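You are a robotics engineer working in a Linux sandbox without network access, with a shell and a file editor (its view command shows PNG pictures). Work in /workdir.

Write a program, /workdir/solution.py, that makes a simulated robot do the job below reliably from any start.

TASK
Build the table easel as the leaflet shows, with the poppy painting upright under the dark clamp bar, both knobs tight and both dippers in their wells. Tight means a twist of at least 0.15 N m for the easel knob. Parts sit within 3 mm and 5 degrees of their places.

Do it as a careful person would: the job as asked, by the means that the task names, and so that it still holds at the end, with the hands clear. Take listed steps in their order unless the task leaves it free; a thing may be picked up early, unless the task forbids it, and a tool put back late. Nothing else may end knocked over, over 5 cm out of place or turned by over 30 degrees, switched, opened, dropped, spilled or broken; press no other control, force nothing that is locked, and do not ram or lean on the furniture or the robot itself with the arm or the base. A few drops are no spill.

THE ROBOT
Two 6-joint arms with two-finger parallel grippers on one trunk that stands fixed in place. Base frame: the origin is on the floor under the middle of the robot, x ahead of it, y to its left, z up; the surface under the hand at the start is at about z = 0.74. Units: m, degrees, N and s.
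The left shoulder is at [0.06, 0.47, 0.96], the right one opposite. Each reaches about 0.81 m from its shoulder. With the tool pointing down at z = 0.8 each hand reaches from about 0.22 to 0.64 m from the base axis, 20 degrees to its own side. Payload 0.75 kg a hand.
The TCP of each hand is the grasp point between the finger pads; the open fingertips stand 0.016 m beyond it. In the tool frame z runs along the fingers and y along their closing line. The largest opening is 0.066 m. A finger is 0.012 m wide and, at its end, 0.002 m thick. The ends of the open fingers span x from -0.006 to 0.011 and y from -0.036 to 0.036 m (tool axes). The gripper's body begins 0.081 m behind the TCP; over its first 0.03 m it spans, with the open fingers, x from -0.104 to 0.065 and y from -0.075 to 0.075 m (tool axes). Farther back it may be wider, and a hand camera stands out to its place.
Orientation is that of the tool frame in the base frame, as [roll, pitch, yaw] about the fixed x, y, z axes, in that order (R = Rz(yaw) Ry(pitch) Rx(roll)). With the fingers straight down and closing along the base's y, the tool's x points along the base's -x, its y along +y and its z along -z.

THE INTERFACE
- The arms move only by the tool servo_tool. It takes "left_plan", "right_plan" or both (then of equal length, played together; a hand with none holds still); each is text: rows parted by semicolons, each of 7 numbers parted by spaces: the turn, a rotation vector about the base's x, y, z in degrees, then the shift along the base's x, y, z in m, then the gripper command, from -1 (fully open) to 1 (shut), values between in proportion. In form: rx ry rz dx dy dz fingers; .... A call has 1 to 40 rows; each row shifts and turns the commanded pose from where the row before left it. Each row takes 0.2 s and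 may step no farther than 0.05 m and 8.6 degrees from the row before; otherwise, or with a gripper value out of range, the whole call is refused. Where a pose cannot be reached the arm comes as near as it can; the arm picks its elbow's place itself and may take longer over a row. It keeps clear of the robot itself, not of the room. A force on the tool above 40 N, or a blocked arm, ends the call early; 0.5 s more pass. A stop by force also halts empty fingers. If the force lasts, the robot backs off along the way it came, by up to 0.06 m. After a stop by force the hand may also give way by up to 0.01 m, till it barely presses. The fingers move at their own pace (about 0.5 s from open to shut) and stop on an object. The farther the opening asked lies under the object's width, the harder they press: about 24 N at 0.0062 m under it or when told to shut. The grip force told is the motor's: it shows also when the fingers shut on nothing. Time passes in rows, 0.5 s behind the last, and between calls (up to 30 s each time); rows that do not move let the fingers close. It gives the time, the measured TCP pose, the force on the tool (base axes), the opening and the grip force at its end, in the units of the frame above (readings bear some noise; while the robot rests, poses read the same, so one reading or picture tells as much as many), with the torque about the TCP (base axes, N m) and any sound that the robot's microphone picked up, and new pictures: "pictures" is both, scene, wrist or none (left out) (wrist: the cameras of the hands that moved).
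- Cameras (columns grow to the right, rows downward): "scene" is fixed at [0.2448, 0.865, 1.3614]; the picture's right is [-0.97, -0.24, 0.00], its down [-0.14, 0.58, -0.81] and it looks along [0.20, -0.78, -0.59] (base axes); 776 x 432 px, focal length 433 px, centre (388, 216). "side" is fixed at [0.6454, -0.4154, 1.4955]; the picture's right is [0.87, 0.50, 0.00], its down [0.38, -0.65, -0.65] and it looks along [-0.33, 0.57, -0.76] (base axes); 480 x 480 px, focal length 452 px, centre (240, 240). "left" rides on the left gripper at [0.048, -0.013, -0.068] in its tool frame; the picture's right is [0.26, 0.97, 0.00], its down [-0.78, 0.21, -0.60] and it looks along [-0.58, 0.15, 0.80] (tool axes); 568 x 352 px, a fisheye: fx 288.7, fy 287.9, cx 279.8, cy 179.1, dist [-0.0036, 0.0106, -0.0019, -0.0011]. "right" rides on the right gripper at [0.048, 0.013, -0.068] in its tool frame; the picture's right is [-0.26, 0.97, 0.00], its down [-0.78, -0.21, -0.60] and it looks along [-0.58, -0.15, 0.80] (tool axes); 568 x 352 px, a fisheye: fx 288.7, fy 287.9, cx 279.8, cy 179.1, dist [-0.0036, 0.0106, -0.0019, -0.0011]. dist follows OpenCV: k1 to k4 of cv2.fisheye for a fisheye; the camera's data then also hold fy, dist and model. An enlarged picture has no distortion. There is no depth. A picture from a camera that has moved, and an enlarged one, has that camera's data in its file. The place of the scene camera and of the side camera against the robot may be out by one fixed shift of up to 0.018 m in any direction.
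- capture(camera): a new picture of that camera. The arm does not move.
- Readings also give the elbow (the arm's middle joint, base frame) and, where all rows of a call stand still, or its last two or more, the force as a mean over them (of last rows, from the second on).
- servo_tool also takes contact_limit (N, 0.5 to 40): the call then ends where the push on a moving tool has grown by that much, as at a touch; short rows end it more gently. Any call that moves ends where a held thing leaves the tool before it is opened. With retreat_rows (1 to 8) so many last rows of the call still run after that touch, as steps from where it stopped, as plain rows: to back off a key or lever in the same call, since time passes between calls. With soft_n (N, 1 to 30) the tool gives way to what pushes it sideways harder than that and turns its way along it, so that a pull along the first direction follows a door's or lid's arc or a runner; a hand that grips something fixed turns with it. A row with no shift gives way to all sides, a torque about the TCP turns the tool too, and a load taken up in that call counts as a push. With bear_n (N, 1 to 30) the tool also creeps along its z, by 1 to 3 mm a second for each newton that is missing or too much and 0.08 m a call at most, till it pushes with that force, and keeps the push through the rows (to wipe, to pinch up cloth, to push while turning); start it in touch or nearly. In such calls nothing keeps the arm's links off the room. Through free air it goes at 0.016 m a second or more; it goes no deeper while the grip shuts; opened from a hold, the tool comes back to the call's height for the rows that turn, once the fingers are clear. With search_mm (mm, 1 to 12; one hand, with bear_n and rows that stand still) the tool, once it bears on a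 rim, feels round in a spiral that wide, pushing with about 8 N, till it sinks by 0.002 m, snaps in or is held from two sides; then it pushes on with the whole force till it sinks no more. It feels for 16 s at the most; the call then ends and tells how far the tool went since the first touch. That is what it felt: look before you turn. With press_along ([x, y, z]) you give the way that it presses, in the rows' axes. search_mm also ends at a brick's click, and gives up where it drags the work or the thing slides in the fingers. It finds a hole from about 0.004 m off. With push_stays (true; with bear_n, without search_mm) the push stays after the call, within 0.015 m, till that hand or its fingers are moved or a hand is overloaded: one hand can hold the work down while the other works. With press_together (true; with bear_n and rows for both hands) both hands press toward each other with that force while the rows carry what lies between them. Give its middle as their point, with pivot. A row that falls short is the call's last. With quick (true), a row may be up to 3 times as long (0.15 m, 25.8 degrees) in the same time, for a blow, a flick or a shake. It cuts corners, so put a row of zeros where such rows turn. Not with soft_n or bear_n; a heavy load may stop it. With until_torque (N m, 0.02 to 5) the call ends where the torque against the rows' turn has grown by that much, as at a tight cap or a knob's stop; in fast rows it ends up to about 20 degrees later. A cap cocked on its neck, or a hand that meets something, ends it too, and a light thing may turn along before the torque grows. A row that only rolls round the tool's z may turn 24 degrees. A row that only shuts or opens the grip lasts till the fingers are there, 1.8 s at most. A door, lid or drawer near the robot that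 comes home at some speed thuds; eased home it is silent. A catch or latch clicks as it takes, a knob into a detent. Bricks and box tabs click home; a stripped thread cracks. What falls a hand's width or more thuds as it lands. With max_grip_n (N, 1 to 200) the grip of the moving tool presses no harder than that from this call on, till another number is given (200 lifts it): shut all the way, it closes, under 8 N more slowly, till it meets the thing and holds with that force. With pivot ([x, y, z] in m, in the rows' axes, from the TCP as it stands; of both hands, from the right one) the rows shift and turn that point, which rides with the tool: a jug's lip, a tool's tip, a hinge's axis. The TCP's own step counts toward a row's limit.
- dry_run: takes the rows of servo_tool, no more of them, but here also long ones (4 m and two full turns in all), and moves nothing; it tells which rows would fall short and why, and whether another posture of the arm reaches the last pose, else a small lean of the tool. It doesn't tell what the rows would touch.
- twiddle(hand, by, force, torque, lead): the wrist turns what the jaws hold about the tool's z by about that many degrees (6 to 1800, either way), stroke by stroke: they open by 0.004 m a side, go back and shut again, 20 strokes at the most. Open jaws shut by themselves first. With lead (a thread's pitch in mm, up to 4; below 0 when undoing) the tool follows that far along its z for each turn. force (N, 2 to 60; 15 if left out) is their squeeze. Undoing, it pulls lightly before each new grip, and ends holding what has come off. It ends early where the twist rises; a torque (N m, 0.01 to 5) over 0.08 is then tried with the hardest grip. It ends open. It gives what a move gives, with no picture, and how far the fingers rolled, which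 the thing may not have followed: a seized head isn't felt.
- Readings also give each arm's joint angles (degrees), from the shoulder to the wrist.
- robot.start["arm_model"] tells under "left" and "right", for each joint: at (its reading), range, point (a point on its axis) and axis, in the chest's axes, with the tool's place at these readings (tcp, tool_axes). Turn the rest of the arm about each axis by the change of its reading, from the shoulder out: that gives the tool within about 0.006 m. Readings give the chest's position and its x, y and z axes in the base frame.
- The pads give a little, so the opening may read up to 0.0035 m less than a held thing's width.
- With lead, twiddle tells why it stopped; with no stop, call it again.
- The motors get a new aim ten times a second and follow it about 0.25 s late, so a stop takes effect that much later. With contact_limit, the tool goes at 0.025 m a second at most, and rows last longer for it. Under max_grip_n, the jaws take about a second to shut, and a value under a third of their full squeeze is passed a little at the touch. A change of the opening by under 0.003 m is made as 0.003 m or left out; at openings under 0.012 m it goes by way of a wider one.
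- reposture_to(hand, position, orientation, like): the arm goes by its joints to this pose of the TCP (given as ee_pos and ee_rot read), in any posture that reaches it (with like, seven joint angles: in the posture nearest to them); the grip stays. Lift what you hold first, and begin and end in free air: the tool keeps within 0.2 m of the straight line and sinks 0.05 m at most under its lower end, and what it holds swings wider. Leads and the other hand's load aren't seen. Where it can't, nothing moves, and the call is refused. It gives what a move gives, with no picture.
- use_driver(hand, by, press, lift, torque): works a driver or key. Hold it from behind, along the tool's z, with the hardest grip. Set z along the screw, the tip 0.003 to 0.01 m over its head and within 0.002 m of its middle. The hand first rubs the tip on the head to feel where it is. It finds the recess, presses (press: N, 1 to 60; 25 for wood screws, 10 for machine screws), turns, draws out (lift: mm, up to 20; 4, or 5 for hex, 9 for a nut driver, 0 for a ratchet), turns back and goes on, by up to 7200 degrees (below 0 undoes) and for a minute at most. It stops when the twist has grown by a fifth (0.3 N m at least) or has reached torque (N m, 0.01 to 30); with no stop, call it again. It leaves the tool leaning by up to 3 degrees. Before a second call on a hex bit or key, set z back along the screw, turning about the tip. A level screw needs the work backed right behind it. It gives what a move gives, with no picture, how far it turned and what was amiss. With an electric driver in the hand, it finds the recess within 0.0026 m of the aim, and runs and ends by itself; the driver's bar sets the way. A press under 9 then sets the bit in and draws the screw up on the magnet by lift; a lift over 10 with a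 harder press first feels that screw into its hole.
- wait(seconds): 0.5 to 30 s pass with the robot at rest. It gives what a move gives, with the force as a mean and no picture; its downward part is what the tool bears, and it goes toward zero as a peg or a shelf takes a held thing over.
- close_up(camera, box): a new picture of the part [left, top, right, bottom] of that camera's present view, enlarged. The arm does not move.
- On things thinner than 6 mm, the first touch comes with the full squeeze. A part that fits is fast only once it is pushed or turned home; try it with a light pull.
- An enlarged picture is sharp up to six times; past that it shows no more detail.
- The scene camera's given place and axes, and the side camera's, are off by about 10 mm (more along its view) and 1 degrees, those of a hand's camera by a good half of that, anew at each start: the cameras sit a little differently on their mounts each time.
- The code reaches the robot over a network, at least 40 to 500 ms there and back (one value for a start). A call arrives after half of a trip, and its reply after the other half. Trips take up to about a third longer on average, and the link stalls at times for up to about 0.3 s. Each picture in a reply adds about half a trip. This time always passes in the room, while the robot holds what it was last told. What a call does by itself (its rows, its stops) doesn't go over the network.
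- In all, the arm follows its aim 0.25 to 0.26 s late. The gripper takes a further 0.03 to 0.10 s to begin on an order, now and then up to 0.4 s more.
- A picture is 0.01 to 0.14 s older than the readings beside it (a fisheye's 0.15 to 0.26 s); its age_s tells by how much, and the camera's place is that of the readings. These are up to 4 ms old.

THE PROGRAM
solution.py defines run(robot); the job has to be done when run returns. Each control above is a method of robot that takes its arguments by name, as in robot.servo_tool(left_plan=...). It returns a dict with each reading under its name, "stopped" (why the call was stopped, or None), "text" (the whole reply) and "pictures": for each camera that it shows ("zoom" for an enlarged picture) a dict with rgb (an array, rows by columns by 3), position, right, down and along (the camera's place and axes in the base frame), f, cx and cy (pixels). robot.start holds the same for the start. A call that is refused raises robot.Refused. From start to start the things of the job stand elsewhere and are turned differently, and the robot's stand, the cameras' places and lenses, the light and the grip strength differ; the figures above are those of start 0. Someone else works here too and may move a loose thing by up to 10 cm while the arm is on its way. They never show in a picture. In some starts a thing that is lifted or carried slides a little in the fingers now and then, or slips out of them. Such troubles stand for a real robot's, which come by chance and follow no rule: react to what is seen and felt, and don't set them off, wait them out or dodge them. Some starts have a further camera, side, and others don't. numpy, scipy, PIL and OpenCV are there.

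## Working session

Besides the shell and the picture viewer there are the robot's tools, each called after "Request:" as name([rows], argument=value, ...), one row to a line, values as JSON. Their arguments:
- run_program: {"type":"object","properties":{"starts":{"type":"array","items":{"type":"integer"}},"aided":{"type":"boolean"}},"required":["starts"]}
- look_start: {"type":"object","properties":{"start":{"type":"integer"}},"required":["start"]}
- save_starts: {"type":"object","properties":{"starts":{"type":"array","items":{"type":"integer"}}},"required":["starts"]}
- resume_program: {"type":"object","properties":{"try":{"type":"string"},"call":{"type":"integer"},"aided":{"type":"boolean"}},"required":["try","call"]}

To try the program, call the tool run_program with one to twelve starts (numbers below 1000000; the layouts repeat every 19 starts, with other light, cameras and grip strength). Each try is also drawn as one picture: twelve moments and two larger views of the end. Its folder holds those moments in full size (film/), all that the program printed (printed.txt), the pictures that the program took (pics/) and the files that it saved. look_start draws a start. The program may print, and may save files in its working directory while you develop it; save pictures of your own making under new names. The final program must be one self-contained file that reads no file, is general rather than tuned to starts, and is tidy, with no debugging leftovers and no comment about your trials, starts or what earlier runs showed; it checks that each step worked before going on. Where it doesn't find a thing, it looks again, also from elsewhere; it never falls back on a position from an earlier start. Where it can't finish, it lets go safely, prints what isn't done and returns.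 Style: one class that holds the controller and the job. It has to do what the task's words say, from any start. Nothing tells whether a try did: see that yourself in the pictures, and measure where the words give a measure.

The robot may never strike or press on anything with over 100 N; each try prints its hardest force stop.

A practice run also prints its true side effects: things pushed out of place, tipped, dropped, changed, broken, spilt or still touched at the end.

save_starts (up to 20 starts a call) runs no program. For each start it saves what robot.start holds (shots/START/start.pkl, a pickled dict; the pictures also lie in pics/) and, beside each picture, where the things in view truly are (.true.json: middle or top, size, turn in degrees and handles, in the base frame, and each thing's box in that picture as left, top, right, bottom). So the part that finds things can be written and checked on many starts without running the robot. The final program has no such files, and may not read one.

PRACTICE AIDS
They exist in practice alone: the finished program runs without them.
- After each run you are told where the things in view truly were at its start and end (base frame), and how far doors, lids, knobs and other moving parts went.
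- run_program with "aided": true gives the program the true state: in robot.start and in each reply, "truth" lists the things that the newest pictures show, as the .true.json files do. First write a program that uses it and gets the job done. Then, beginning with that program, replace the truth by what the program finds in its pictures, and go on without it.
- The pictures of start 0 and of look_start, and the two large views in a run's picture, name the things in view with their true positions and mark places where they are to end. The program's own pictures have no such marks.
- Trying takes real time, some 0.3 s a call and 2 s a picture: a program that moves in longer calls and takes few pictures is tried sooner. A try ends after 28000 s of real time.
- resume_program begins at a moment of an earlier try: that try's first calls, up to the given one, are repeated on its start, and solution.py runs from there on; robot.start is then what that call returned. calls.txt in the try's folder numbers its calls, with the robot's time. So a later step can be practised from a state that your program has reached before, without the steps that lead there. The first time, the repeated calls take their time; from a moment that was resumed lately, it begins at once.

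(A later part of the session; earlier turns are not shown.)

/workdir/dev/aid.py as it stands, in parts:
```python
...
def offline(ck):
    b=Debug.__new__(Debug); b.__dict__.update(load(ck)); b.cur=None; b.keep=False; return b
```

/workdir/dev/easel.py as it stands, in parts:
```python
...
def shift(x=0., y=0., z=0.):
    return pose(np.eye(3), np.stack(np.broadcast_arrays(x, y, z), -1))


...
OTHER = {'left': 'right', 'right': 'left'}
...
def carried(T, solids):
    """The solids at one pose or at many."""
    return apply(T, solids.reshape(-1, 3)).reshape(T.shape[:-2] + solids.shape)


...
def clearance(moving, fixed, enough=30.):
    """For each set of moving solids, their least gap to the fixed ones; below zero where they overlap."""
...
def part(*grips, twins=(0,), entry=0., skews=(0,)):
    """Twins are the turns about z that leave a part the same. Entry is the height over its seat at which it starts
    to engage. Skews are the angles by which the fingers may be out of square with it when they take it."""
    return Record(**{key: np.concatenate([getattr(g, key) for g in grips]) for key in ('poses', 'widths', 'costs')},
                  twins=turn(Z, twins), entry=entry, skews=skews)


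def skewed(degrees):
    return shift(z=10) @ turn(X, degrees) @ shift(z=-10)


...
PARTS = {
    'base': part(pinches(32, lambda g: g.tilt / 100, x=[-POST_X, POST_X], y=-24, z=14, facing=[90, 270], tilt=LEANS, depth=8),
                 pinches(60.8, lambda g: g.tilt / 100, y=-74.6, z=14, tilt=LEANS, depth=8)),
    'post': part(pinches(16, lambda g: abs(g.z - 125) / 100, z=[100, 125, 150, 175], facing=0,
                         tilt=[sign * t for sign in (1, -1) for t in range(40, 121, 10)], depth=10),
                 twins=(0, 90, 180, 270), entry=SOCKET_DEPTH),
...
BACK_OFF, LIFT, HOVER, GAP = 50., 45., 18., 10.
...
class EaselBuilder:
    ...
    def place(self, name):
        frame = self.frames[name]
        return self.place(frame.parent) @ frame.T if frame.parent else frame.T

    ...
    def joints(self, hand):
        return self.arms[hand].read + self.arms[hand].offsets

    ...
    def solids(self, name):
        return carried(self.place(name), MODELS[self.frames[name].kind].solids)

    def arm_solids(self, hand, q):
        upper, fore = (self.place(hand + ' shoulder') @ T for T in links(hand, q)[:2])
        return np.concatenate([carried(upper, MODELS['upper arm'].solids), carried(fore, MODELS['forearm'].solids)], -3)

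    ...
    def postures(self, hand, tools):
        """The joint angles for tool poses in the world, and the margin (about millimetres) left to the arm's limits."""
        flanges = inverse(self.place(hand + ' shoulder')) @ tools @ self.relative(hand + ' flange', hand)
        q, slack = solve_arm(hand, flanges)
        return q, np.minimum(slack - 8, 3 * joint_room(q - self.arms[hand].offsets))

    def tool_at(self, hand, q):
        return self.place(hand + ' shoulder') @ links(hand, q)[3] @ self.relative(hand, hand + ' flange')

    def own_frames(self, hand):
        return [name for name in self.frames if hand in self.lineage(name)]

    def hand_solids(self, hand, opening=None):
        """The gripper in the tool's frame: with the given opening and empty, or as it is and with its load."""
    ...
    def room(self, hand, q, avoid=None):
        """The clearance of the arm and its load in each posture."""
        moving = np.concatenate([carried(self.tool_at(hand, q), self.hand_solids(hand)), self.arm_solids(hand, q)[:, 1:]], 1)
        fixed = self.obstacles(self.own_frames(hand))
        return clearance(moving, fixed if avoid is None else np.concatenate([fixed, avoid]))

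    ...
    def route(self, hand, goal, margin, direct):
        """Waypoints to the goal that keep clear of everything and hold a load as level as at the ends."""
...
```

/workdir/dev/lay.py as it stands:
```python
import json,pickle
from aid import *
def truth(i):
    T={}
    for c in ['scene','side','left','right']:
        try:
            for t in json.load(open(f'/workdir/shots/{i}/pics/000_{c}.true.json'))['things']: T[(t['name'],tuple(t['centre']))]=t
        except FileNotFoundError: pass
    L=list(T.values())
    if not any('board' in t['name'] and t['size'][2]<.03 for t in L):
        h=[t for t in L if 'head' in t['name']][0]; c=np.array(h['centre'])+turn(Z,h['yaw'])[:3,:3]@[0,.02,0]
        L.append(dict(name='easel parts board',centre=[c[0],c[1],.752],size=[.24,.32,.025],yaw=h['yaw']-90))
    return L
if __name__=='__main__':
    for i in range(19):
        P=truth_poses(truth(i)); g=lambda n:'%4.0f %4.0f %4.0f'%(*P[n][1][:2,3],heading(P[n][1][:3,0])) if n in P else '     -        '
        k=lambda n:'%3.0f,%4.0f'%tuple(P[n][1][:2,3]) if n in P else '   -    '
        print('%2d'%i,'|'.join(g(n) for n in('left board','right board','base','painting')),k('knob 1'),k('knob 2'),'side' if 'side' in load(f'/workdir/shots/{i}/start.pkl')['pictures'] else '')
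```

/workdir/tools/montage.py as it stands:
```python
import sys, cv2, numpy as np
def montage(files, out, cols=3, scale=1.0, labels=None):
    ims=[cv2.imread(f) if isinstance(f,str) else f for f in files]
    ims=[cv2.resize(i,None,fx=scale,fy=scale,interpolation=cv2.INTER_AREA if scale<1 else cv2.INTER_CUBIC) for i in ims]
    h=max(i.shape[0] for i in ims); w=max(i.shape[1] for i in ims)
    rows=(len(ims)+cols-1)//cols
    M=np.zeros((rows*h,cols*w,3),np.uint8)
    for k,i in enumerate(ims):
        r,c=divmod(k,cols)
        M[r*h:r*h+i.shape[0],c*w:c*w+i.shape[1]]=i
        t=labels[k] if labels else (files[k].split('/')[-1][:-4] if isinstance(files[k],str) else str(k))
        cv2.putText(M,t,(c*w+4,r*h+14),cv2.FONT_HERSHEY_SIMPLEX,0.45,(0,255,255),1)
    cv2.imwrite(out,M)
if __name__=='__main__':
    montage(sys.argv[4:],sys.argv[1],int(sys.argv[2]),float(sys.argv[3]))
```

```bash
cd /workdir; cat src/80_fitting.py src/90_job.py; cat dev/aid.py dev/aided.py
```

```text
    # ------------------------------------------------------------ fitting a part

    def easel(self):
        return [name for name, frame in self.frames.items() if frame.kind and 'base' in self.lineage(name)]

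    def nudge_easel(self):
        """Allows for what a touch may have done to the easel."""
        self.loosen('base', NUDGED)
        self.loosen('mast', MAST_PLAY / 2)

    def inspect(self, hand, name, spot, across=None, avoid=None, reach=130):
        """Looks with a free hand at a part and at the easel round a spot. Tells whether both were made out."""
        around = {other: self.edge_points(other, spot, reach) for other in self.easel() if other != name}
        around = sorted((other for other in around if len(around[other]) > 10), key=lambda other: -len(around[other]))[:3] or ['base']
        groups = [self.edge_points(name, spot, reach), *(self.edge_points(other, spot, reach) for other in around)]
        if not self.go_look(hand, [np.concatenate(groups[1:]), groups[0]], across=across, avoid=avoid):
            return False
        view = self.snap(hand, np.concatenate(groups))
        for held in HANDS:
            self.check_hold(held)
        return bool(view and self.sight_easel(view, around) and (self.align(view, name) or 0) >= FITS)

    def sight_easel(self, view, names):
        """Aligns parts of the easel; if none fits, the easel is sought farther off."""
        names = sorted(names, key=lambda name: -len(self.outline_in(view, name).uv))
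        found = self.follow_up(view, names[0], SHOVED, 'base')
        return any([found] + [(self.align(view, name) or 0) >= FITS for name in names[1:]])

    def crosswise(self, hand):
        return unit(self.place(hand + ' camera')[:3, 2] * [1, 1, 0])

    def error_at(self, name, seat):
        """How far a part is from a seat, in the seat's axes."""
        return untwist(inverse(self.place(HOSTS[self.frames[name].kind]) @ seat) @ self.place(name))

    def choose_twin(self, hand, name, seat):
        """The turn about its axis in which the held part is best brought to a seat, or None."""
        merit = self.rate_seating(hand, name, seat, self.relative(hand, name)[None], np.array([self.arms[hand].width]))
        return PARTS[self.frames[name].kind].twins[np.argmax(merit)] if merit.max() > -np.inf else None

    def line_up(self, hand, name, seat):
        """Brings the load over its seat and measures, from several sides, how the two lie to each other."""
        kind, watcher = self.frames[name].kind, OTHER[hand]
        entry, host = PARTS[kind].entry, HOSTS[kind]
        for _ in range(2):
            hover = self.place(host) @ seat @ shift(z=entry + HOVER) @ self.relative(hand, name)
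            if np.linalg.norm(step_between(self.place(hand), hover)) > 12:
                self.move_to(hand, hover)
            self.check_load(hand)
        tools = self.place(host) @ seat @ shift(z=np.linspace(entry + HOVER, 0, 4)) @ self.relative(hand, name)
        avoid = self.swept(hand, np.r_[tools, tools[-1:] @ shift(z=-BACK_OFF)])
        spot, seen = apply(self.place(host) @ seat, entry * Z), 0
        for look in range(6):
            seen += self.inspect(watcher, name, spot, self.crosswise(watcher) if look else None, avoid)
            if seen >= 2 and np.diag(self.doubt(name, host))[3:5].max() < 1.2 ** 2:
                break
        require(seen, f'the {name} and its place could not be seen together')

    def lower(self, hand, name, seat):
        """Lowers the load along its seat's axis and presses it home. If it catches, it is raised again."""
        kind = self.frames[name].kind
        entry, rest = PARTS[kind].entry, THREAD_RISE if kind == 'knob' else 0

        def at(height):
            return self.place(HOSTS[kind]) @ seat @ shift(z=height)

        self.settle(hand, name, at(entry + 8), [1.5, 1.5, 1.5, 2, 2, 4])
        self.check_load(hand, .3)
        require(self.settle(hand, name, at(entry + 6), [.8, .8, .5, .8, .8, 3]), f'the {name} could not be lined up')
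        heights = [height for height in entry - np.r_[3, 10, 19, 28, 38, 60:300:35] if height > rest + 3] + [rest - 1]
        for k, height in enumerate(heights):
            self.glide(hand, at(height) @ self.relative(hand, name), 3, touching=True)
            if k in (1, 4) or height == heights[-1]:
                self.check_load(hand, .5)
            error = self.error_at(name, seat @ shift(z=height))
            if error[5] > 8 or np.abs(error[:2]).max() > 5:
                break
        else:
            for press in (3, 6, 9):
                self.glide(hand, at(rest - press) @ self.relative(hand, name), 2, touching=True)
                if self.error_at(name, seat)[5] < rest + 1.5 and press > 3:
                    break
            if self.error_at(name, seat)[5] < rest + 3.5:
                return
        self.glide(hand, at(entry + HOVER) @ self.relative(hand, name), 4)
        self.nudge_easel()
        require(False, f'the {name} caught on its way down')

    def seat_part(self, name, seat, rise=0.):
        """Enters a part as one of the easel, free only in the ways that its seat leaves it."""
        kind = self.frames[name].kind
        self.add(name, 'base' if kind == 'dipper' else 'mast', seat @ shift(z=rise),
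                 spread(.25 if kind == 'post' else [.7, .5, .5], [3 if kind == 'painting' else .4, .5, 2]))

    def check_seated(self, hand, name, seat):
        """Measures how far a part that was let go is from its seat."""
        spot, seen = self.solids(name).mean((0, 1)), 0
        for look in range(4):
            seen += self.inspect(hand, name, spot, self.crosswise(hand) if look else None, reach=170)
            if seen and np.all(np.abs(untwist(inverse(seat) @ self.frames[name].T)[3:]) + np.sqrt(
                    np.diag(self.doubt(name, self.frames[name].parent)))[3:] < 2.5):
                return True
        return bool(seen) and np.abs(untwist(inverse(seat) @ self.frames[name].T)[3:]).max() < 2.8

    def insert(self, hand, name, seat):
        self.park(OTHER[hand])
        self.line_up(hand, name, seat)
        self.lower(hand, name, seat)
        if self.frames[name].kind == 'knob':
            self.start_knob(hand, name, seat)
        else:
            self.glide(hand, self.place(hand), touching=True)
            self.seat_part(name, seat)
            self.release(hand)
        self.back_off(hand)
        self.nudge_easel()
        self.park(hand)
        return self.frames[name].kind == 'knob' or self.check_seated(OTHER[hand], name, seat)

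    # ------------------------------------------------------------ the knobs

    def swing(self, hand, seat, grip, start, end, press=0.):
        """Turns the tool about the stud, from one angle to another."""
        angles = np.linspace(start, end, int(abs(end - start) / 7) + 2)
        tools = self.place('mast') @ seat @ shift(z=-press) @ turn(Z, angles) @ grip
        return self.follow(hand, self.postures(hand, tools)[0], touching=press > 0)

    def rise(self, name):
        return THREAD_RISE * max(1 - self.turned[name] / THREAD_TURN, 0)

    def start_knob(self, hand, name, seat):
        """Gives the knob its first turn, pressed onto the stud, and lets it go."""
        grip, self.turned[name] = self.relative(hand, name), 0
        stroke = max(self.strokes(hand, name, self.place('mast') @ seat, grip[None])[0, 0], 30)
        self.swing(hand, seat @ shift(z=THREAD_RISE), grip, 0, -stroke, 3)
        self.turned[name] = stroke
        self.seat_part(name, seat, self.rise(name))
        self.release(hand)
        self.swing(hand, self.frames[name].T, grip, -stroke, 0)

    def regrip_knob(self, hand, name, grip, angle):
        """Turns the open fingers back to the start of the stroke and shuts them on the knob."""
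        arm = self.arms[hand]
        self.swing(hand, self.frames[name].T, grip, angle, 0)
        self.loosen('base', NUDGED / 4)
        if self.follow_up(self.snap(hand), name, SHOVED / 3, 'base'):
            self.settle(hand, hand, self.place(name) @ grip, [1.5, 1.5, 3, 1.2, 1.2, 1.5], 3)
        self.set_fingers(hand, 0)
        return arm.opening > arm.width - 3

    def tighten(self, seat):
        """Screws a knob down stroke by stroke. Near the end of the thread it goes in small steps and feels the twist."""
        name = min(self.named('knob', ['mast']), key=lambda knob: np.linalg.norm(self.error_at(knob, seat)[3:]))
        self.seat_part(name, seat, self.rise(name))
        plan = self.plan_strokes(name, self.place('mast') @ seat)
        require(plan, f'no hand can turn the {name}')
        hand, angle, free, firm = plan.hand, plan.middle, [.1], []
        self.park(OTHER[hand])
        self.arms[hand].width = PARTS['knob'].widths[0]
        self.approach(hand, name, turn(Z, angle) @ plan.grip, self.arms[hand].width + GAP)
        while len(firm) < 2 and self.turned[name] < 2 * THREAD_TURN:
            held, angle, felt = self.regrip_knob(hand, name, plan.grip, angle), 0, []
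            while held and angle > -plan.stroke and len(firm) < 2 and sum(twist > TIGHT / 2 for twist in felt) < 5:
                step = min(max(THREAD_TURN - 150 - self.turned[name], 8), plan.stroke + angle)
                self.swing(hand, self.frames[name].T, plan.grip, angle, angle - step, 1)
                angle, self.turned[name] = angle - step, self.turned[name] + step
                total = self.place('mast')[:3, :3] @ seat[:3, 2] @ self.reply[hand + '_ft_torque']
                felt.append(total - np.median(free))
                if step > 8:
                    free.append(total)
                elif felt[-1] > TIGHT:
                    firm.append(felt[-1])
            self.trace(name, felt, free)
            self.seat_part(name, seat, self.rise(name))
            self.release(hand)
            if not held:
                break
        self.swing(hand, self.frames[name].T, plan.grip, angle, plan.middle)
        self.back_off(hand)
        self.nudge_easel()
        self.park(hand)
        return len(firm) >= 2 and self.check_seated(hand, name, seat)

    # ------------------------------------------------------------ the steps

    def sites(self):
        """Free poses for the base between the boards, as near to the robot as the table allows."""
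        boards = np.array([self.place(name) for name in ('left board', 'right board')])
        front = np.concatenate([self.solids(name) for name in ('left board', 'right board')])[..., 0].min()
        ahead, aside, yaw = grid([-25, 15, 60], np.arange(-45, 46, 15), np.arange(0, 360, 15))
        sites = shift(0, boards[:, 1, 3].mean() + aside, self.place('table')[2, 3]) @ turn(Z, yaw)
        sites = shift(front + ahead - carried(sites, MODELS['base'].solids)[..., 0].min((1, 2))) @ sites
        raised = carried(sites @ shift(z=3), MODELS['base'].solids)
        return sites[clearance(raised, self.all_solids(['base', *(name for hand in HANDS for name in self.own_frames(hand))])) > 9]

    def order(self):
        """The seats in the leaflet's order. Of a pair, the one farther from the hand that is likely to come is first."""
        for kind, seats in SEATS.items():
            away = (self.place('base') @ seats)[:, :3, 3] - SHOULDER['right' if kind == 'dipper' else 'left'][:3, 3]
            yield from ((kind, seats[index]) for index in np.argsort(-np.linalg.norm(away, axis=1)))

    def rehearse(self, site, to_beat):
        """Plans the whole build with the base at a site, on a copy of the belief, and gives its merit."""
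        real, total = (self.frames, self.covariance), 0.
        self.frames, self.covariance = {name: Record(**vars(frame)) for name, frame in real[0].items()}, real[1].copy()
        self.frames['base'].T = inverse(self.place('table')) @ site
        for kind, seat in self.order():
            names = self.named(kind, ['table'])
            plan = self.plan_fetch(names, site @ seat)
            total += plan.merit - 3 if plan else -20
            if total < to_beat:
                break
            self.seat_part(plan.name if plan else names[0], seat)
            if kind == 'knob':
                strokes = self.plan_strokes(plan.name if plan else names[0], site @ seat)
                total += min(strokes.merit + .5, 0) if strokes else -20
        self.frames, self.covariance = real
        return total

    def place_base(self):
        """Stands the base where the arms can work on it best."""
        part, sites = PARTS['base'], self.sites()
        merits, tried = self.rate_sites(sites), []
        takes = {hand: self.rate_taking(hand, 'base')[0, 0] - part.costs for hand in HANDS}
        best = Record(merit=self.rehearse(self.place('base'), -60) + 1, hand=None)
        for site in sites[np.argsort(-merits)]:
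            if len(tried) < 14 and all(np.linalg.norm(step_between(site, other)) > 20 for other in tried):
                eases = [takes[hand] + self.rate(hand, self.runs(site @ part.poses, LIFT * Z), part.widths + GAP,
                                                 self.scenery(['base'])) for hand in HANDS]
                if np.max(eases) > 0:
                    tried.append(site)
                    merit = self.rehearse(site, best.merit) + (np.max(eases) - 3) / 3
                    if merit > best.merit:
                        k, grip = np.unravel_index(np.argmax(eases), np.shape(eases))
                        best = Record(merit=merit, name='base', hand=HANDS[k], twin=0, grip=grip, skew=0, site=site)
        if best.hand:
            self.pick_up(best)
            self.set_down(best.hand, best.site)
        return True

    def fit(self, kind, seat):
        """Fetches a part, unless a hand has it already, and puts it into one of its seats."""
        if not self.named(kind, HANDS):
            plan = self.plan_fetch(self.named(kind, ['table']), self.place('base') @ seat)
            require(plan, f'no grip can bring the {kind} to its place')
            self.pick_up(plan)
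        name = self.named(kind, HANDS)[0]
        for _ in range(4):
            hand = self.frames[name].parent
            twin = self.choose_twin(hand, name, self.place('base') @ seat)
            if twin is not None:
                return self.insert(hand, name, seat @ twin)
            self.hand_over(hand, self.place('base') @ seat)
        return False

    def persist(self, step, *arguments):
        for _ in range(6):
            try:
                self.find_lost()
                if step(*arguments):
                    return True
                print('setback: the result was not confirmed')
            except RuntimeError as setback:
                print('setback:', setback)
        return False

    def steps(self):
        yield 'base', self.place_base, ()
        for kind, seat in list(self.order()):
            yield kind, self.fit, (kind, seat)
            if kind == 'knob':
                yield 'tightening of the knob', self.tighten, (seat,)
import pickle,sys,time,os,glob
os.environ.setdefault('OMP_NUM_THREADS','1'); os.environ.setdefault('OPENBLAS_NUM_THREADS','1')
from easel import *
np.set_printoptions(suppress=True,precision=2,linewidth=200)
cv2.setNumThreads(1)
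def load(f): return pickle.load(open(f,'rb'))
def truth_poses(truth):
    out={};n={}
    for t in truth:
        m=t['name']
        if 'centre' not in t or 'size' not in t: continue
        c=np.array(t['centre'])*1000; fl=lambda z,*o: shift(c[0],c[1],z)@turn(Z,t.get('yaw',0))@shift(*o)
        if 'base' in m: k,T='base',fl(740)
        elif 'board' in m: k,T=('right board' if t['size'][2]>.03 else 'left board'),fl(740)
        elif 'post' in m: k,T='post',fl(c[2])@turn(X,-90)@shift(z=-130)
        elif 'head' in m: k,T='head rail',fl(c[2]-7)
        elif 'ledge' in m: k,T='ledge',fl(c[2]-11,0,7,0)
        elif 'clamp' in m: k,T='clamp bar',fl(c[2])@turn(X,-t['tilt'])@shift(0,4,-6.3)
        elif 'knob' in m: k,T='knob',fl(c[2]-9)
        elif 'dipper' in m: k,T='dipper',fl(c[2]-20)
        elif 'poppy' in m: k,T='painting',fl(c[2]-75)
        else: continue
        n[k]=n.get(k,0)+1
        out[k+(' %d'%n[k] if k in('post','knob','dipper') else '')]=(k,T)
    return out
def seed_truth(b,truth,noise=0):
    for name,(k,T) in truth_poses(truth).items():
        d=spread([0,0,2],[5,5,0]) if 'board' in k or k=='base' else spread([2,1,1],[4,.3,4],(0,0,130)) [[1,0,2,3,4,5]][:,[1,0,2,3,4,5]]*0+spread([.2,1.5,.3],[4,.3,4],(0,0,130)) if k=='post' else spread([6 if k=='clamp bar' else .5,.3,2],[4,4,.4+2*(k=='clamp bar')])
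        if noise: T=T@twist(b.random.multivariate_normal(np.zeros(6),d)*noise)
        b.add(name,'table',inverse(b.place('table'))@T,d,k)
def draw(b,v,names,scale=1.):
    im=cv2.resize(cv2.cvtColor(v.picture['rgb'],cv2.COLOR_RGB2BGR),None,fx=scale,fy=scale,interpolation=cv2.INTER_CUBIC)
    for n in names:
        l=b.outline_in(v,n)
        if not len(l.uv): continue
        off,st=edges_across(v.tones,l,4); hit=(st*np.exp(-.5*(off/np.maximum(.25*l.scale,.8)[:,None])**2)).max(1)>.2
        for u,h in zip(l.uv,hit): cv2.circle(im,tuple(int(x) for x in (u*scale-.5)*16),20,(0,220,0) if h else (0,0,255),-1,cv2.LINE_AA,4)
    return im
sys.path.insert(0,'/workdir/tools')
from montage import montage
COL=[(255,0,0),(0,160,0),(0,0,255),(200,0,200),(0,160,200),(0,0,0)]
def plot(series,xl,yl,w=250,h=220,title='',gx=1,gy=.5,lines=False):
    im=np.full((h,w,3),255,np.uint8); f=lambda x,y:(int((x-xl[0])/(xl[1]-xl[0])*w),int(h-(y-yl[0])/(yl[1]-yl[0])*h))
    for x in np.arange(np.ceil(xl[0]/gx),xl[1]/gx)*gx: cv2.line(im,f(x,yl[0]),f(x,yl[1]),(220,)*3 if x else (150,)*3)
    for y in np.arange(np.ceil(yl[0]/gy),yl[1]/gy)*gy: cv2.line(im,f(xl[0],y),f(xl[1],y),(220,)*3 if y else (150,)*3)
    for k,(xs,ys) in enumerate(series):
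        p=[f(x,y) for x,y in zip(xs,ys)]
        for a in p: cv2.circle(im,a,2,COL[k%6],-1)
        if lines and p: cv2.polylines(im,[np.array(p)],False,COL[k%6])
    cv2.putText(im,title,(3,12),0,.4,(0,0,0)); cv2.rectangle(im,(0,0),(w-1,h-1),(0,0,0)); return im
class Counter:
    def __init__(s,robot,n=0): s.r=robot; s.n=n; s.start=robot.start; s.Refused=robot.Refused
    def __getattr__(s,k):
        f=getattr(s.r,k)
        def g(**kw):
            r=f(**kw); s.n+=1
            odd=[l for l in r['text'].split('\n') if (':' not in l[:22] and 'joints allow' not in l and 'hardest press' not in l or 'as far as' in l or 'sound' in l or 'hear' in l) and k in('servo_tool','wait')]
            if r.get('stopped') or 'as far as' in r['text'] or 'leant' in r['text'] or any(w in r['text'] for w in('thud','crack','click','sound')): print('  !! call',s.n,k,r.get('stopped'),[l for l in odd if l!=r.get('stopped')])
            return r
        return g
class Debug(EaselBuilder):
    keep=True
    def __init__(s,robot,ckpt=None):
        if ckpt:
            s.__dict__.update(load(ckpt)); s.robot=Counter(robot,s.calls); s.note(robot.start)
        else: super().__init__(Counter(robot))
        s.cur=None
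    def checkpoint(s,tag):
        s.flush(); s.calls=s.robot.n; d={k:v for k,v in s.__dict__.items() if k not in('robot','reply','cur','record')}
        pickle.dump(d,open(f'ck_{tag}.pk','wb')); print(f'== {tag} call {s.calls} t={s.reply["time_s"]:.0f} cpu={time.process_time():.0f}')
    def flush(s):
        if s.cur and s.keep:
            v,im,tags=s.cur
            for i,t in enumerate(tags): cv2.putText(im,t,(3,26+12*i),0,.4,(0,0,255))
            cv2.imwrite('v%04d_%s.jpg'%(v.n,v.camera),im)
        s.cur=None
    def view(s,camera,picture):
        s.flush(); v=super().view(camera,picture); v.n=s.robot.n; s.cur=(v,cv2.cvtColor(picture['rgb'],cv2.COLOR_RGB2BGR),[]); return v
    def align(s,v,name,*a,**k):
        r=super().align(v,name,*a,**k)
        if s.cur and s.cur[0] is v and r is not None and s.keep:
            s.cur[2].append('%s %.2f'%(name,r)); l=s.outline_in(v,name)
            for u in l.uv: cv2.circle(s.cur[1],tuple(int(x) for x in (u-.5)*16),16,(0,220,0) if r>=.6 else (0,0,255),-1,cv2.LINE_AA,4)
        return r
    def truth(s,*words):
        r=s.robot.capture(camera='scene')
        for t in r.get('truth',[]):
            if any(w in t['name'] for w in words): print('   truth',{k:v for k,v in t.items() if k!='size'})
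def sd(C): return np.sqrt(np.diag(C))
def offline(ck):
    b=Debug.__new__(Debug); b.__dict__.update(load(ck)); b.cur=None; b.keep=False; return b
from aid import *
import traceback
def full_truth(L):
    L=list(L)
    if not any('board' in t['name'] and t['size'][2]<.03 for t in L):
        h=[t for t in L if 'head' in t['name']][0]; c=np.array(h['centre'])+turn(Z,h['yaw'])[:3,:3]@[0,.02,0]
        L.append(dict(name='easel parts board',centre=[c[0],c[1],.752],size=[.24,.32,.025],yaw=h['yaw']-90))
    return L
class Aided(Debug):
    def say(s,*a): print('[%d]'%s.robot.n,*a,flush=True)
    def truths(s):
        T={}
        for c in s.fixed_cameras+list(HANDS):
            for t in s.robot.capture(camera=c).get('truth',[]):
                if 'centre' in t: T[(t['name'],tuple(np.round(t['centre'],2)))]=t
        return list(T.values())
    def survey(b):
        b.record=[]
        for h in HANDS:
            for o in (66,40,20):
                b.set_fingers(h,o); b.observe(h,[h+' finger+',h+' finger-'])
        seed_truth(b,full_truth(b.robot.start['truth']))
        for h in HANDS: b.park(h)
        L=full_truth(b.truths()); seed_truth(b,L)
        b.add('mast','base',np.eye(4),MAST_PLAY)
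        B=b.place('right board'); b.keep_out=np.r_[b.keep_out,carried(B,np.array(bulk(145,400,0,290,0,63).solids)),carried(B@shift(0,180)@turn(X,-25),np.array(bulk(-700,300,0,50,0,290).solids))]
        things=[n for n,f in b.frames.items() if f.parent=='table']
        b.say(things)
        for c in b.fixed_cameras:
            b.snap(c)
            for n in ('left board','base','right board'): b.snap(c,b.edge_points(n),40)
        for h in HANDS:
            for k in range(5):
                G=([b.edge_points('base')] if k>1 else [])+([b.edge_points(h+' board')] if k<4 else [])
                if not b.go_look(h,G,distance=(300,400) if k<4 else (220,330),pitch=(135,178),eagerness=1 if k<1 else -.3): continue
                v=b.snap(h)
                for n in sorted(things,key=lambda n:-len(b.outline_in(v,n).uv)): b.align(v,n)
            b.park(h)
        pickle.dump(dict(start=b.robot.start,views=b.record,truth=L),open('views.pk','wb')); b.record=None
    record=None
    def view(s,camera,picture):
        if s.record is not None: s.record.append((camera,picture,{k:v for k,v in s.reply.items() if k not in('pictures','truth')}))
        return super().view(camera,picture)
    def find_lost(s):
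        for name in sorted(s.lost):
            for h in HANDS: s.park(h)
            kind=s.frames[name].kind; P=[T for k,T in truth_poses(s.truths()).values() if k==kind]
            others=[s.place(n)[:3,3] for n,f in s.frames.items() if f.kind==kind and n!=name]
            P=[T for T in P if T[2,3]<820 and all(np.linalg.norm(T[:3,3]-o)>25 for o in others)]
            s.say('lost',name,len(P)); require(P,'not found')
            s.add(name,'table',inverse(s.place('table'))@P[0],spread([2,2,3],[5,5,2])); s.lost.discard(name)
    def pick_up(s,plan):
        p=PARTS[s.frames[plan.name].kind]; s.say('pick',{k:(round(float(v),2) if isinstance(v,float) else str(v)) for k,v in vars(plan).items() if k!='site'},p.poses[plan.grip][:3,3],p.poses[plan.grip][:3,2])
        return super().pick_up(plan)
    def close_on(s,hand,name,grip,width,skew):
        off=untwist(s.relative(name,hand)@grip); super().close_on(hand,name,grip,width,skew); s.grip=grip; s.say('  closed',off,'%.1f'%s.arms[hand].opening)
    def check_load(s,hand,*a):
        r=super().check_load(hand,*a); s.say('  load',r,untwist(s.relative(s.arms[hand].load,hand)@s.grip)); return r
    def glide(s,hand,goal,*a,**k):
        q0=s.joints(hand); want=s.postures(hand,goal)[0]; r=super().glide(hand,goal,*a,**k)
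        if s.verbose: s.say('      glide',r,'dq',want-q0,'miss q',s.joints(hand)-want,'miss',step_between(goal,s.place(hand)),'lead',s.arms[hand].aim-s.arms[hand].read)
        return r
    verbose=False
    def trace(s,name,felt,free):
        if len(felt)>1 or not felt or len(free)<4: s.say('   stroke',s.turned[name],np.round(felt,2).tolist(),'%.2f'%np.median(free),[round(a.opening,1) for a in s.arms.values()])
    def plan_strokes(s,name,seat):
        p=super().plan_strokes(name,seat)
        if name in s.turned and p: s.say('  strokes',p.hand,p.stroke,'lean %.0f'%np.degrees(np.arccos(-p.grip[2,2])),'%.2f'%p.merit,s.turned[name])
        return p
    def hand_over(s,*a): s.say('handover',a[0]); return super().hand_over(*a)
    def set_down(s,hand,place): s.say('set down',place[:3,3],heading(place[:3,0])); return super().set_down(hand,place)
    def inspect(s,hand,name,*a,**k):
        r=super().inspect(hand,name,*a,**k); s.say('  inspect',r,sd(s.doubt(name,HOSTS[s.frames[name].kind]))); return r
    def lower(s,hand,name,seat):
        try: return super().lower(hand,name,seat)
        finally: s.say('  lowered',s.error_at(name,seat),s.reply[hand+'_force'])
    def check_seated(s,hand,name,seat):
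        r=super().check_seated(hand,name,seat); s.say('  seated',r,untwist(inverse(seat)@s.frames[name].T)); return r
    def go(s,first=0,last=99):
        try:
            for i,(what,step,args) in enumerate(s.steps()):
                if first<=i<=last:
                    s.say('STEP',i,what); ok=s.persist(step,*args); s.checkpoint('s%d'%i)
                    if not ok: break
        except Exception: traceback.print_exc(file=sys.stdout)
        s.flush()
        for h in HANDS: s.park(h)
        print('\n'*700)
```

```bash
cd /workdir/runs; for k in 0 1 3; do echo "--- $k"; grep -v '^$' 025_start$k/printed.txt | grep -n -E 'STEP|pick|setback|== ' | tail -n 8 | cut -c1-260; done; ls 025_start0/*.pk; cat ../dev/site1.py
```

```text
--- 0
83:setback: the left arm found no clear way
84:[334] pick {'name': 'clamp bar', 'hand': 'left', 'skew': '0', 'twin': '0', 'grip': '51', 'ease': 0.69, 'merit': 1.47} [-89.43  -3.9   23.6 ] [ 0.87  0.   -0.5 ]
85:setback: the left arm found no clear way
86:[335] pick {'name': 'clamp bar', 'hand': 'left', 'skew': '-10', 'twin': '0', 'grip': '103', 'ease': 0.55, 'merit': 1.43} [-68.43  -3.9   23.6 ] [ 0.87  0.   -0.5 ]
87:setback: the left arm found no clear way
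88:[336] pick {'name': 'clamp bar', 'hand': 'left', 'skew': '20', 'twin': '0', 'grip': '3', 'ease': 0.4, 'merit': 1.48} [-90.6   -3.9   16.43] [ 0.5  -0.   -0.87]
89:setback: the left arm found no clear way
90:== s5 call 337 t=636 cpu=59
--- 1
46:setback: the left arm found no clear way
47:[197] pick {'name': 'ledge', 'hand': 'left', 'skew': '0', 'twin': '0', 'grip': '24', 'ease': 1.33, 'merit': 2.22} [-106.2    -6.9    15.44] [ 0.77  0.   -0.64]
48:setback: the left arm found no clear way
49:[198] pick {'name': 'ledge', 'hand': 'left', 'skew': '0', 'twin': '0', 'grip': '24', 'ease': 1.32, 'merit': 2.21} [-106.2    -6.9    15.44] [ 0.77  0.   -0.64]
50:setback: the left arm found no clear way
51:[199] pick {'name': 'ledge', 'hand': 'left', 'skew': '0', 'twin': '0', 'grip': '24', 'ease': 1.33, 'merit': 2.22} [-106.2    -6.9    15.44] [ 0.77  0.   -0.64]
52:setback: the left arm found no clear way
53:== s3 call 200 t=410 cpu=35
--- 3
9:setback: the left arm found no clear way
10:[81] pick {'merit': -10.55, 'name': 'base', 'hand': 'left', 'twin': '0', 'grip': '41', 'skew': '0'} [ 75.   -16.56  18.2 ] [-0.   -0.64 -0.77]
11:setback: the left arm found no clear way
12:[82] pick {'merit': -10.78, 'name': 'base', 'hand': 'left', 'twin': '0', 'grip': '41', 'skew': '0'} [ 75.   -16.56  18.2 ] [-0.   -0.64 -0.77]
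13:setback: the left arm found no clear way
14:[83] pick {'merit': -10.63, 'name': 'base', 'hand': 'left', 'twin': '0', 'grip': '41', 'skew': '0'} [ 75.   -16.56  18.2 ] [-0.   -0.64 -0.77]
15:setback: the left arm found no clear way
16:== s0 call 84 t=337 cpu=427
025_start0/ck_s0.pk
025_start0/ck_s1.pk
025_start0/ck_s2.pk
025_start0/ck_s3.pk
025_start0/ck_s4.pk
025_start0/ck_s5.pk
025_start0/ck_surveyed.pk
025_start0/views.pk
from lay import *
class Fake:
    def __init__(s,i): s.start=load(f'/workdir/shots/{i}/start.pkl')
def make(i):
    b=EaselBuilder(Fake(i)); L=truth(i); seed_truth(b,L); P=truth_poses(L)
    if 'right board' not in P: b.add('right board','table',inverse(b.place('table'))@P['painting'][1]@shift(0,-135,-9),spread(1,1),'right board')
    for k in (1,2):
        if 'dipper %d'%k not in P: b.add('dipper %d'%k,'table',b.frames['right board'].T@shift(45*(2*k-3),-115,9),spread(1,1),'dipper')
        if 'post %d'%k not in P: b.add('post %d'%k,'table',b.frames['left board'].T@shift(-140+50*k,-130,33)@turn(X,-90),spread(1,1),'post')
    B=b.place('right board'); b.keep_out=np.r_[b.keep_out,carried(B,np.array(bulk(145,400,0,290,0,63).solids)),carried(B@shift(0,180)@turn(X,-25),np.array(bulk(-700,300,0,50,0,290).solids))]
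    return b
if __name__=='__main__':
  for i in map(int,sys.argv[1:]):
    b=make(i); t=time.time()
    L,R=b.place('left board'),b.place('right board'); front=min(apply(L,[[120,-160,0]])[0,0],apply(R,[[-120,-160,0]])[0,0]); mid=(L[1,3]+R[1,3])/2
    dx,dy,yaw=grid([-30,20],np.arange(-45,46,15),np.arange(0,360,15))
    S=shift(0,mid+dy,740)@turn(Z,yaw); foot=apply(S,rectangle(-91,91,-105,105,0))[...,0].min(1); S=shift(front+dx-foot)@S
    fixed=np.concatenate([b.solids(n) for n in b.frames if b.frames[n].kind and b.frames[n].parent=='table' and n!='base'])
    S=S[clearance(carried(S,MODELS['base'].solids),fixed)>8]
    tot,notes=b.rate_sites(S); k=np.argmax(tot); out=''
    for kind,puts,takes in notes:
        d=lambda h:max(np.minimum(puts[h][k],tk[h]+.3).max() for tk in takes); h=max(HANDS,key=d)
        if d(h)>-5:
            out+=' %s:%s%.1f'%(kind[:2],h[0],d(h))
            if kind=='knob': out+='(%d)'%LEANS[np.argmax(puts[h][k])]
        else: out+=' %s:[put %s take %s]'%(kind[:2].upper(),''.join(h[0] for h in HANDS if puts[h][k].max()>-5),''.join(h[0] for h in HANDS if takes[0][h].max()>-5))
        if kind=='knob' and min(max(tk[h].max() for h in HANDS) for tk in takes)<-5: out+='!notake'
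    print(i,len(S),'%.0fs'%(time.time()-t),'front %.0f mid %.0f site %.0f %.0f %.0f'%(front,mid,*S[k,:2,3],heading(S[k,:3,0])),'%.1f'%tot[k],out,flush=True)
```

```bash
cd /workdir/dev; cat > why1.py <<'E'
from aid import *
def why(ck,hand,name,grip,skew):
    b=offline(ck); part=PARTS[b.frames[name].kind]
    tool=b.place(name)@part.poses[grip]@skewed(skew)@shift(z=-BACK_OFF)
    q,m=b.postures(hand,tool); print(ck,'q',q,'margin',m,'now',b.joints(hand),'open',b.arms[hand].opening,'other',b.joints(OTHER[hand]))
    mov=np.concatenate([carried(b.tool_at(hand,q),b.hand_solids(hand)),b.arm_solids(hand,q)[1:]])
    for n,f in b.frames.items():
        if f.kind and n not in b.own_frames(hand):
            g=clearance(mov[:,None],b.solids(n)); 
            if g.min()<20: print('  ',n,g)
    print('  keep',[clearance(mov[:,None],b.keep_out[i:i+1]).min() for i in range(len(b.keep_out))], 'other arm',clearance(mov[:,None],b.arm_solids(OTHER[hand],b.joints(OTHER[hand]))).min())
    print('  room',b.room(hand,np.array([b.joints(hand),q])))
    t=time.time(); print([b.route(hand,q,m,True) is not None for m in (20,10,10,5)],time.time()-t)
why('../runs/025_start0/ck_s5.pk','left','clamp bar',51,0)
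why('../runs/025_start1/ck_s3.pk','left','ledge',24,0)
why('../runs/025_start3/ck_s0.pk','left','base',41,0)
E
python why1.py
```

```text
../runs/025_start0/ck_s5.pk q [ 31.98  57.57  69.56  81.04  55.21 -88.3 ] margin 25.297380609816386 now [ 40.66  -0.56  87.67  -6.53  90.07 -75.64] open 56.4 other [  4.76 -25.24  93.53   0.01  91.31  -0.96]
   base [30.  30.  30.  15.8 30.  30.  30.  30.  30.  30.  30.  30.  30. ]
   post 1 [ 30.    30.    30.    30.    30.    30.    30.    30.    30.    30.    30.    30.   -14.07]
   post 2 [15.77 30.   30.   30.   30.   30.   30.   30.   30.   30.   30.   30.   30.  ]
   painting [30.   30.   30.   30.   30.   30.   30.   30.   30.   30.   30.   30.    6.46]
  keep [np.float64(30.0), np.float64(30.0), np.float64(30.0), np.float64(30.0)] other arm 30.0
  room [ 30.   -14.07]
[False, False, False, False] 0.019783973693847656
../runs/025_start1/ck_s3.pk q [  38.03   44.31   84.54   73.76   35.43 -104.2 ] margin 65.25782095105276 now [  4.35 -25.44  93.73   0.39  90.96  -0.34] open 55.9 other [  5.08 -24.94  94.01  -0.2   91.43   0.57]
   post 1 [ 30.    30.    30.    21.14  14.41  30.    30.    30.    30.    30.    30.    30.   -25.94]
  keep [np.float64(30.0), np.float64(30.0), np.float64(30.0), np.float64(30.0)] other arm 30.0
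  room [ 30.   -25.94]
[False, False, False, False] 0.009384393692016602
../runs/025_start3/ck_s0.pk q [ 44.79  48.1   75.34 -50.26  38.6  -96.86] margin 53.110732995847805 now [  4.61 -26.05  95.69   0.37  90.38  -0.15] open 42.1 other [  3.43 -25.72  94.16   1.35  91.39  -1.58]
   base [30.   30.   30.   30.   30.    5.45 23.69 30.    5.45 23.69 30.   30.   30.  ]
  keep [np.float64(30.0), np.float64(30.0), np.float64(30.0), np.float64(30.0)] other arm 30.0
  room [30.    5.45]
[False, False, False, False] 5.811914443969727
```

```bash
cd /workdir/runs; for k in 15 16; do echo "--- $k"; grep -v '^$' 025_start$k/printed.txt | cut -c1-200 | sed 's/   */ /g' | head -n 62; done
```

```text
--- 15
[24] ['base', 'post 1', 'dipper 1', 'post 2', 'dipper 2', 'ledge', 'painting', 'clamp bar', 'head rail', 'knob 1', 'knob 2', 'left board', 'right board']
== surveyed call 78 t=162 cpu=4
[78] STEP 0 base
[78] pick {'merit': -8.76, 'name': 'base', 'hand': 'right', 'twin': '0', 'grip': '74', 'skew': '0'} [ -1.4 -74.6 22.43] [ 0.5 0. -0.87]
[90] closed [ 0.03 0.12 -0.25 0.65 0.22 -1.08] 60.8
[93] load True [ 0.37 -1.19 -0.08 1.03 0.03 -0.84]
[93] set down [425.81 -41.78 739.6 ] 90.0
 !! call 94 servo_tool stopped in row 6 (right hand): the force on the tool passed its limit at 40 N (the readings are from after the stop); the commanded pose is now the measured one []
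[98] load True [-0.5 -4.14 0.17 1.91 -0.16 -1.43]
== s0 call 105 t=233 cpu=66
[105] STEP 1 post
[105] pick {'name': 'post 2', 'hand': 'left', 'skew': '0', 'twin': '3', 'grip': '22', 'ease': 1.39, 'merit': 2.89} [ 5.39 0. 129. ] [-0.98 -0. -0.17]
[119] closed [-0.08 0.26 0.04 1.29 0.54 2.13] 14.9
[122] load True [-0.22 2.05 -0.38 1.14 0.16 2.38]
[125] load True [-0.24 -0.42 0.16 1.48 0.12 2.23]
[127] load True [-0.49 1.13 -0.4 1.21 0.27 2.92]
[130] inspect True [0.31 0.99 1.02 2.52 0.97 2.99]
[133] inspect True [0.23 0.31 0.65 0.55 0.48 1.06]
[137] load True [-0.04 0.14 -0.03 2.53 0.3 3.01]
[144] load True [ 0.01 -0.19 0.03 2.62 0.28 2.83]
[149] load True [ 0.04 0.26 -0.16 2.72 0.31 3.07]
[150] lowered [ 0.95 -1.11 0.11 2.52 5.31 39.03] [6.9, -7.1, -9.5]
setback: the post 2 caught on its way down
[154] load True [ 0.02 -4.62 -1.09 3.56 0.37 3.53]
[156] load True [-0.08 -4.86 -1.16 3.78 0.41 3.72]
[159] inspect False [0.33 1.58 1.41 4.55 2.51 6.48]
[162] inspect False [0.33 1.58 1.41 4.55 2.51 6.48]
[165] inspect False [0.33 1.58 1.41 4.55 2.51 6.48]
[168] inspect False [0.33 1.58 1.41 4.55 2.51 6.48]
[171] inspect False [0.33 1.58 1.41 4.55 2.51 6.48]
[174] inspect False [0.33 1.58 1.41 4.55 2.52 6.48]
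setback: the post 2 and its place could not be seen together
[178] load True [-0.04 -7.71 -1.32 4.21 0.42 3.73]
[180] load True [-0.09 -8.26 -1.27 4.36 0.43 3.86]
[183] inspect False [0.33 1.61 1.64 4.72 2.5 8.45]
[186] inspect False [0.33 1.61 1.64 4.72 2.5 8.45]
[189] inspect False [0.33 1.61 1.64 4.72 2.5 8.45]
[192] inspect False [0.33 1.61 1.64 4.71 2.51 8.45]
[195] inspect False [0.33 1.61 1.64 4.71 2.51 8.45]
[198] inspect False [0.33 1.61 1.64 4.71 2.51 8.45]
setback: the post 2 and its place could not be seen together
[203] load True [-0.03 -9.54 -1.28 4.39 0.42 3.81]
[205] load True [-0.03 -9.81 -1.25 4.37 0.42 3.79]
[208] inspect False [ 0.33 1.62 1.84 4.8 2.49 10. ]
[211] inspect False [ 0.33 1.62 1.84 4.8 2.49 10. ]
[214] inspect False [ 0.33 1.62 1.84 4.8 2.49 10. ]
[217] inspect False [ 0.33 1.62 1.84 4.8 2.49 10. ]
[220] inspect False [ 0.33 1.62 1.84 4.8 2.49 10. ]
[223] inspect False [ 0.33 1.62 1.84 4.8 2.49 10. ]
setback: the post 2 and its place could not be seen together
[226] load True [ -0.02 -10.35 -1.14 4.31 0.41 3.8 ]
[228] load True [ -0.04 -10.45 -1.09 4.32 0.41 3.83]
[231] inspect False [ 0.36 1.71 2.01 5.01 2.53 11.35]
[234] inspect False [ 0.36 1.71 2.01 5.01 2.53 11.35]
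[237] inspect False [ 0.36 1.71 2.01 5.01 2.53 11.35]
[240] inspect False [ 0.36 1.71 2.01 5.01 2.53 11.35]
[243] inspect False [ 0.36 1.71 2.01 5.01 2.53 11.35]
[246] inspect False [ 0.36 1.71 2.01 5.01 2.53 11.35]
setback: the post 2 and its place could not be seen together
[249] load True [-0.12 -9.95 -0.83 4.31 0.41 3.85]
[251] load True [ -0.13 -10.09 -0.78 4.31 0.41 3.81]
[254] inspect True [0.32 1.05 1.09 2.43 0.98 2.26]
--- 16
[24] ['base', 'post 1', 'dipper 1', 'post 2', 'dipper 2', 'ledge', 'painting', 'clamp bar', 'head rail', 'knob 1', 'knob 2', 'right board', 'left board']
== surveyed call 80 t=194 cpu=4
[80] STEP 0 base
[80] pick {'merit': -15.05, 'name': 'base', 'hand': 'right', 'twin': '0', 'grip': '30', 'skew': '0'} [ 75. -29.56 20.49] [ 0. 0.34 -0.94]
[95] closed [-0.04 -0.01 0.19 0.4 0.02 -0.32] 31.8
[98] load True [ 0.18 0.66 0.17 0.11 -0.08 -0.15]
[98] set down [457.5 -46.43 739.64] 0.0
[103] load True [-0.02 0.68 0.02 0.15 -0.06 -0.06]
== s0 call 115 t=297 cpu=84
[115] STEP 1 post
[115] pick {'name': 'post 1', 'hand': 'left', 'skew': '0', 'twin': '3', 'grip': '22', 'ease': 1.16, 'merit': 2.4} [ 5.39 0. 129. ] [-0.98 -0. -0.17]
[129] closed [-0.14 0.53 0.08 1.33 0.3 3.63] 15.0
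[132] load True [-0.15 5.21 -0.96 2.5 0.85 -2.11]
[136] load True [-0.28 5.88 -1.06 -1.65 0.78 -2.59]
[138] load True [-1.86 1.92 -0.27 -4.51 2.85 5.95]
[141] inspect True [0.25 0.27 0.88 0.63 1.03 0.74]
[144] inspect True [0.21 0.17 0.75 0.33 0.61 0.53]
[147] load True [-1.89 1.07 0.04 0.04 2.63 5.11]
[155] load True [-1.94 2.7 1.05 -0.44 2.53 4.8 ]
[156] lowered [-0.33 -0.18 0.11 0.09 -0.52 50.96] [6.1, -9.7, -4.0]
setback: the post 1 caught on its way down
[159] load True [-2.1 2.54 0.59 -2.42 2.67 5.53]
[161] load True [-1.93 2.7 0.55 -3.16 2.7 5.52]
[164] inspect False [0.24 1.02 0.98 3.18 1.06 3.4 ]
[167] inspect True [0.2 0.21 0.69 0.35 0.69 1.22]
[170] inspect True [0.2 0.18 0.59 0.27 0.63 1.12]
[174] load True [-1.73 2.06 0.63 -0.81 2.73 5.68]
[178] load True [-1.83 2.05 0.61 -1.5 2.76 5.84]
[183] load True [-1.83 2.82 0.81 -1.7 2.77 5.76]
[184] lowered [-1.43 -1.08 0.39 3.28 -8.13 36.73] [5.5, -9.9, -8.3]
setback: the post 1 caught on its way down
[188] load True [-1.89 -6.97 0.3 1. 2.84 5.32]
[190] load True [-2.13 -8.9 0.46 0.79 2.87 5.69]
[193] inspect False [0.35 1.62 1.29 4.55 2.57 6.11]
[196] inspect False [0.35 1.62 1.28 4.55 2.57 6.11]
[199] inspect False [0.35 1.62 1.28 4.55 2.57 6.11]
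[202] inspect False [0.35 1.62 1.28 4.55 2.57 6.11]
[205] inspect False [0.35 1.62 1.28 4.55 2.57 6.11]
[208] inspect False [0.35 1.62 1.28 4.55 2.57 6.11]
setback: the post 1 and its place could not be seen together
[212] load True [ -2.26 -16.42 0.3 1.82 2.88 6.27]
[214] load True [ -2.37 -17.52 0.33 1.73 2.89 6.22]
[217] inspect False [0.38 1.96 1.47 5.21 2.57 8.22]
[220] inspect False [0.38 1.96 1.47 5.21 2.58 8.22]
[223] inspect False [0.38 1.96 1.47 5.2 2.57 8.22]
[226] inspect False [0.38 1.96 1.47 5.2 2.58 8.22]
[229] inspect False [0.38 1.96 1.47 5.2 2.58 8.22]
[232] inspect False [0.38 1.96 1.47 5.2 2.58 8.22]
setback: the post 1 and its place could not be seen together
[236] load True [ -2.21 -22.15 -0.05 2.47 2.89 6.22]
[238] load True [ -2.17 -23.5 0.2 2.78 2.86 6.24]
[241] inspect False [0.35 1.89 1.63 5.21 2.53 9.9 ]
[244] inspect False [0.35 1.89 1.63 5.21 2.53 9.9 ]
[247] inspect False [0.35 1.89 1.63 5.21 2.53 9.9 ]
[250] inspect False [0.35 1.89 1.63 5.21 2.53 9.9 ]
[253] inspect False [0.35 1.89 1.63 5.21 2.53 9.9 ]
[256] inspect False [0.35 1.89 1.63 5.21 2.53 9.9 ]
setback: the post 1 and its place could not be seen together
[260] load True [ -2.2 -26.66 0.28 3.09 2.85 6.34]
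[262] load True [ -2.13 -26.93 0.3 3.26 2.83 6.35]
[265] inspect False [ 0.31 1.75 1.78 5.07 2.49 11.31]
[268] inspect False [ 0.31 1.75 1.78 5.07 2.49 11.31]
```

```bash
cd /workdir/runs/025_start15; ls v01[2-6]*; cd ../025_start16; ls v01[2-9]*; cd /workdir; python tools/montage.py view/a.png 3 0.9 runs/025_start15/v0133* runs/025_start15/v0149* runs/025_start15/v0159* runs/025_start16/v0144* runs/025_start16/v0155* runs/025_start16/v0193*; sed -n 135,160p runs/025_start15/calls.txt | cut -c1-150
```

```text
v0122_left.jpg
v0125_left.jpg
v0127_left.jpg
v0130_right.jpg
v0133_right.jpg
v0137_left.jpg
v0144_left.jpg
v0149_left.jpg
v0154_left.jpg
v0156_left.jpg
v0159_right.jpg
v0162_right.jpg
v0165_right.jpg
v0168_right.jpg
v0120_left.jpg
v0123_left.jpg
v0132_left.jpg
v0136_left.jpg
v0138_left.jpg
v0141_right.jpg
v0144_right.jpg
v0147_left.jpg
v0155_left.jpg
v0159_left.jpg
v0161_left.jpg
v0164_right.jpg
v0167_right.jpg
v0170_right.jpg
v0174_left.jpg
v0178_left.jpg
v0183_left.jpg
v0188_left.jpg
v0190_left.jpg
v0193_right.jpg
v0196_right.jpg
v0199_right.jpg
135 282.0 s servo_tool
136 283.1 s wait
137 283.1 s capture
138 284.2 s servo_tool
139 285.0 s servo_tool
140 285.8 s servo_tool
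141 287.4 s servo_tool
142 288.9 s servo_tool
143 289.9 s wait
144 290.0 s capture
145 291.7 s servo_tool
146 293.3 s servo_tool
147 294.9 s servo_tool
148 296.0 s wait
149 296.1 s capture
150 299.4 s servo_tool
151 304.8 s servo_tool
152 306.4 s servo_tool
153 307.5 s wait
154 307.6 s capture
155 308.8 s wait
156 308.9 s capture
157 313.9 s servo_tool
158 315.0 s wait
159 315.1 s close_up
160 322.8 s servo_tool
```

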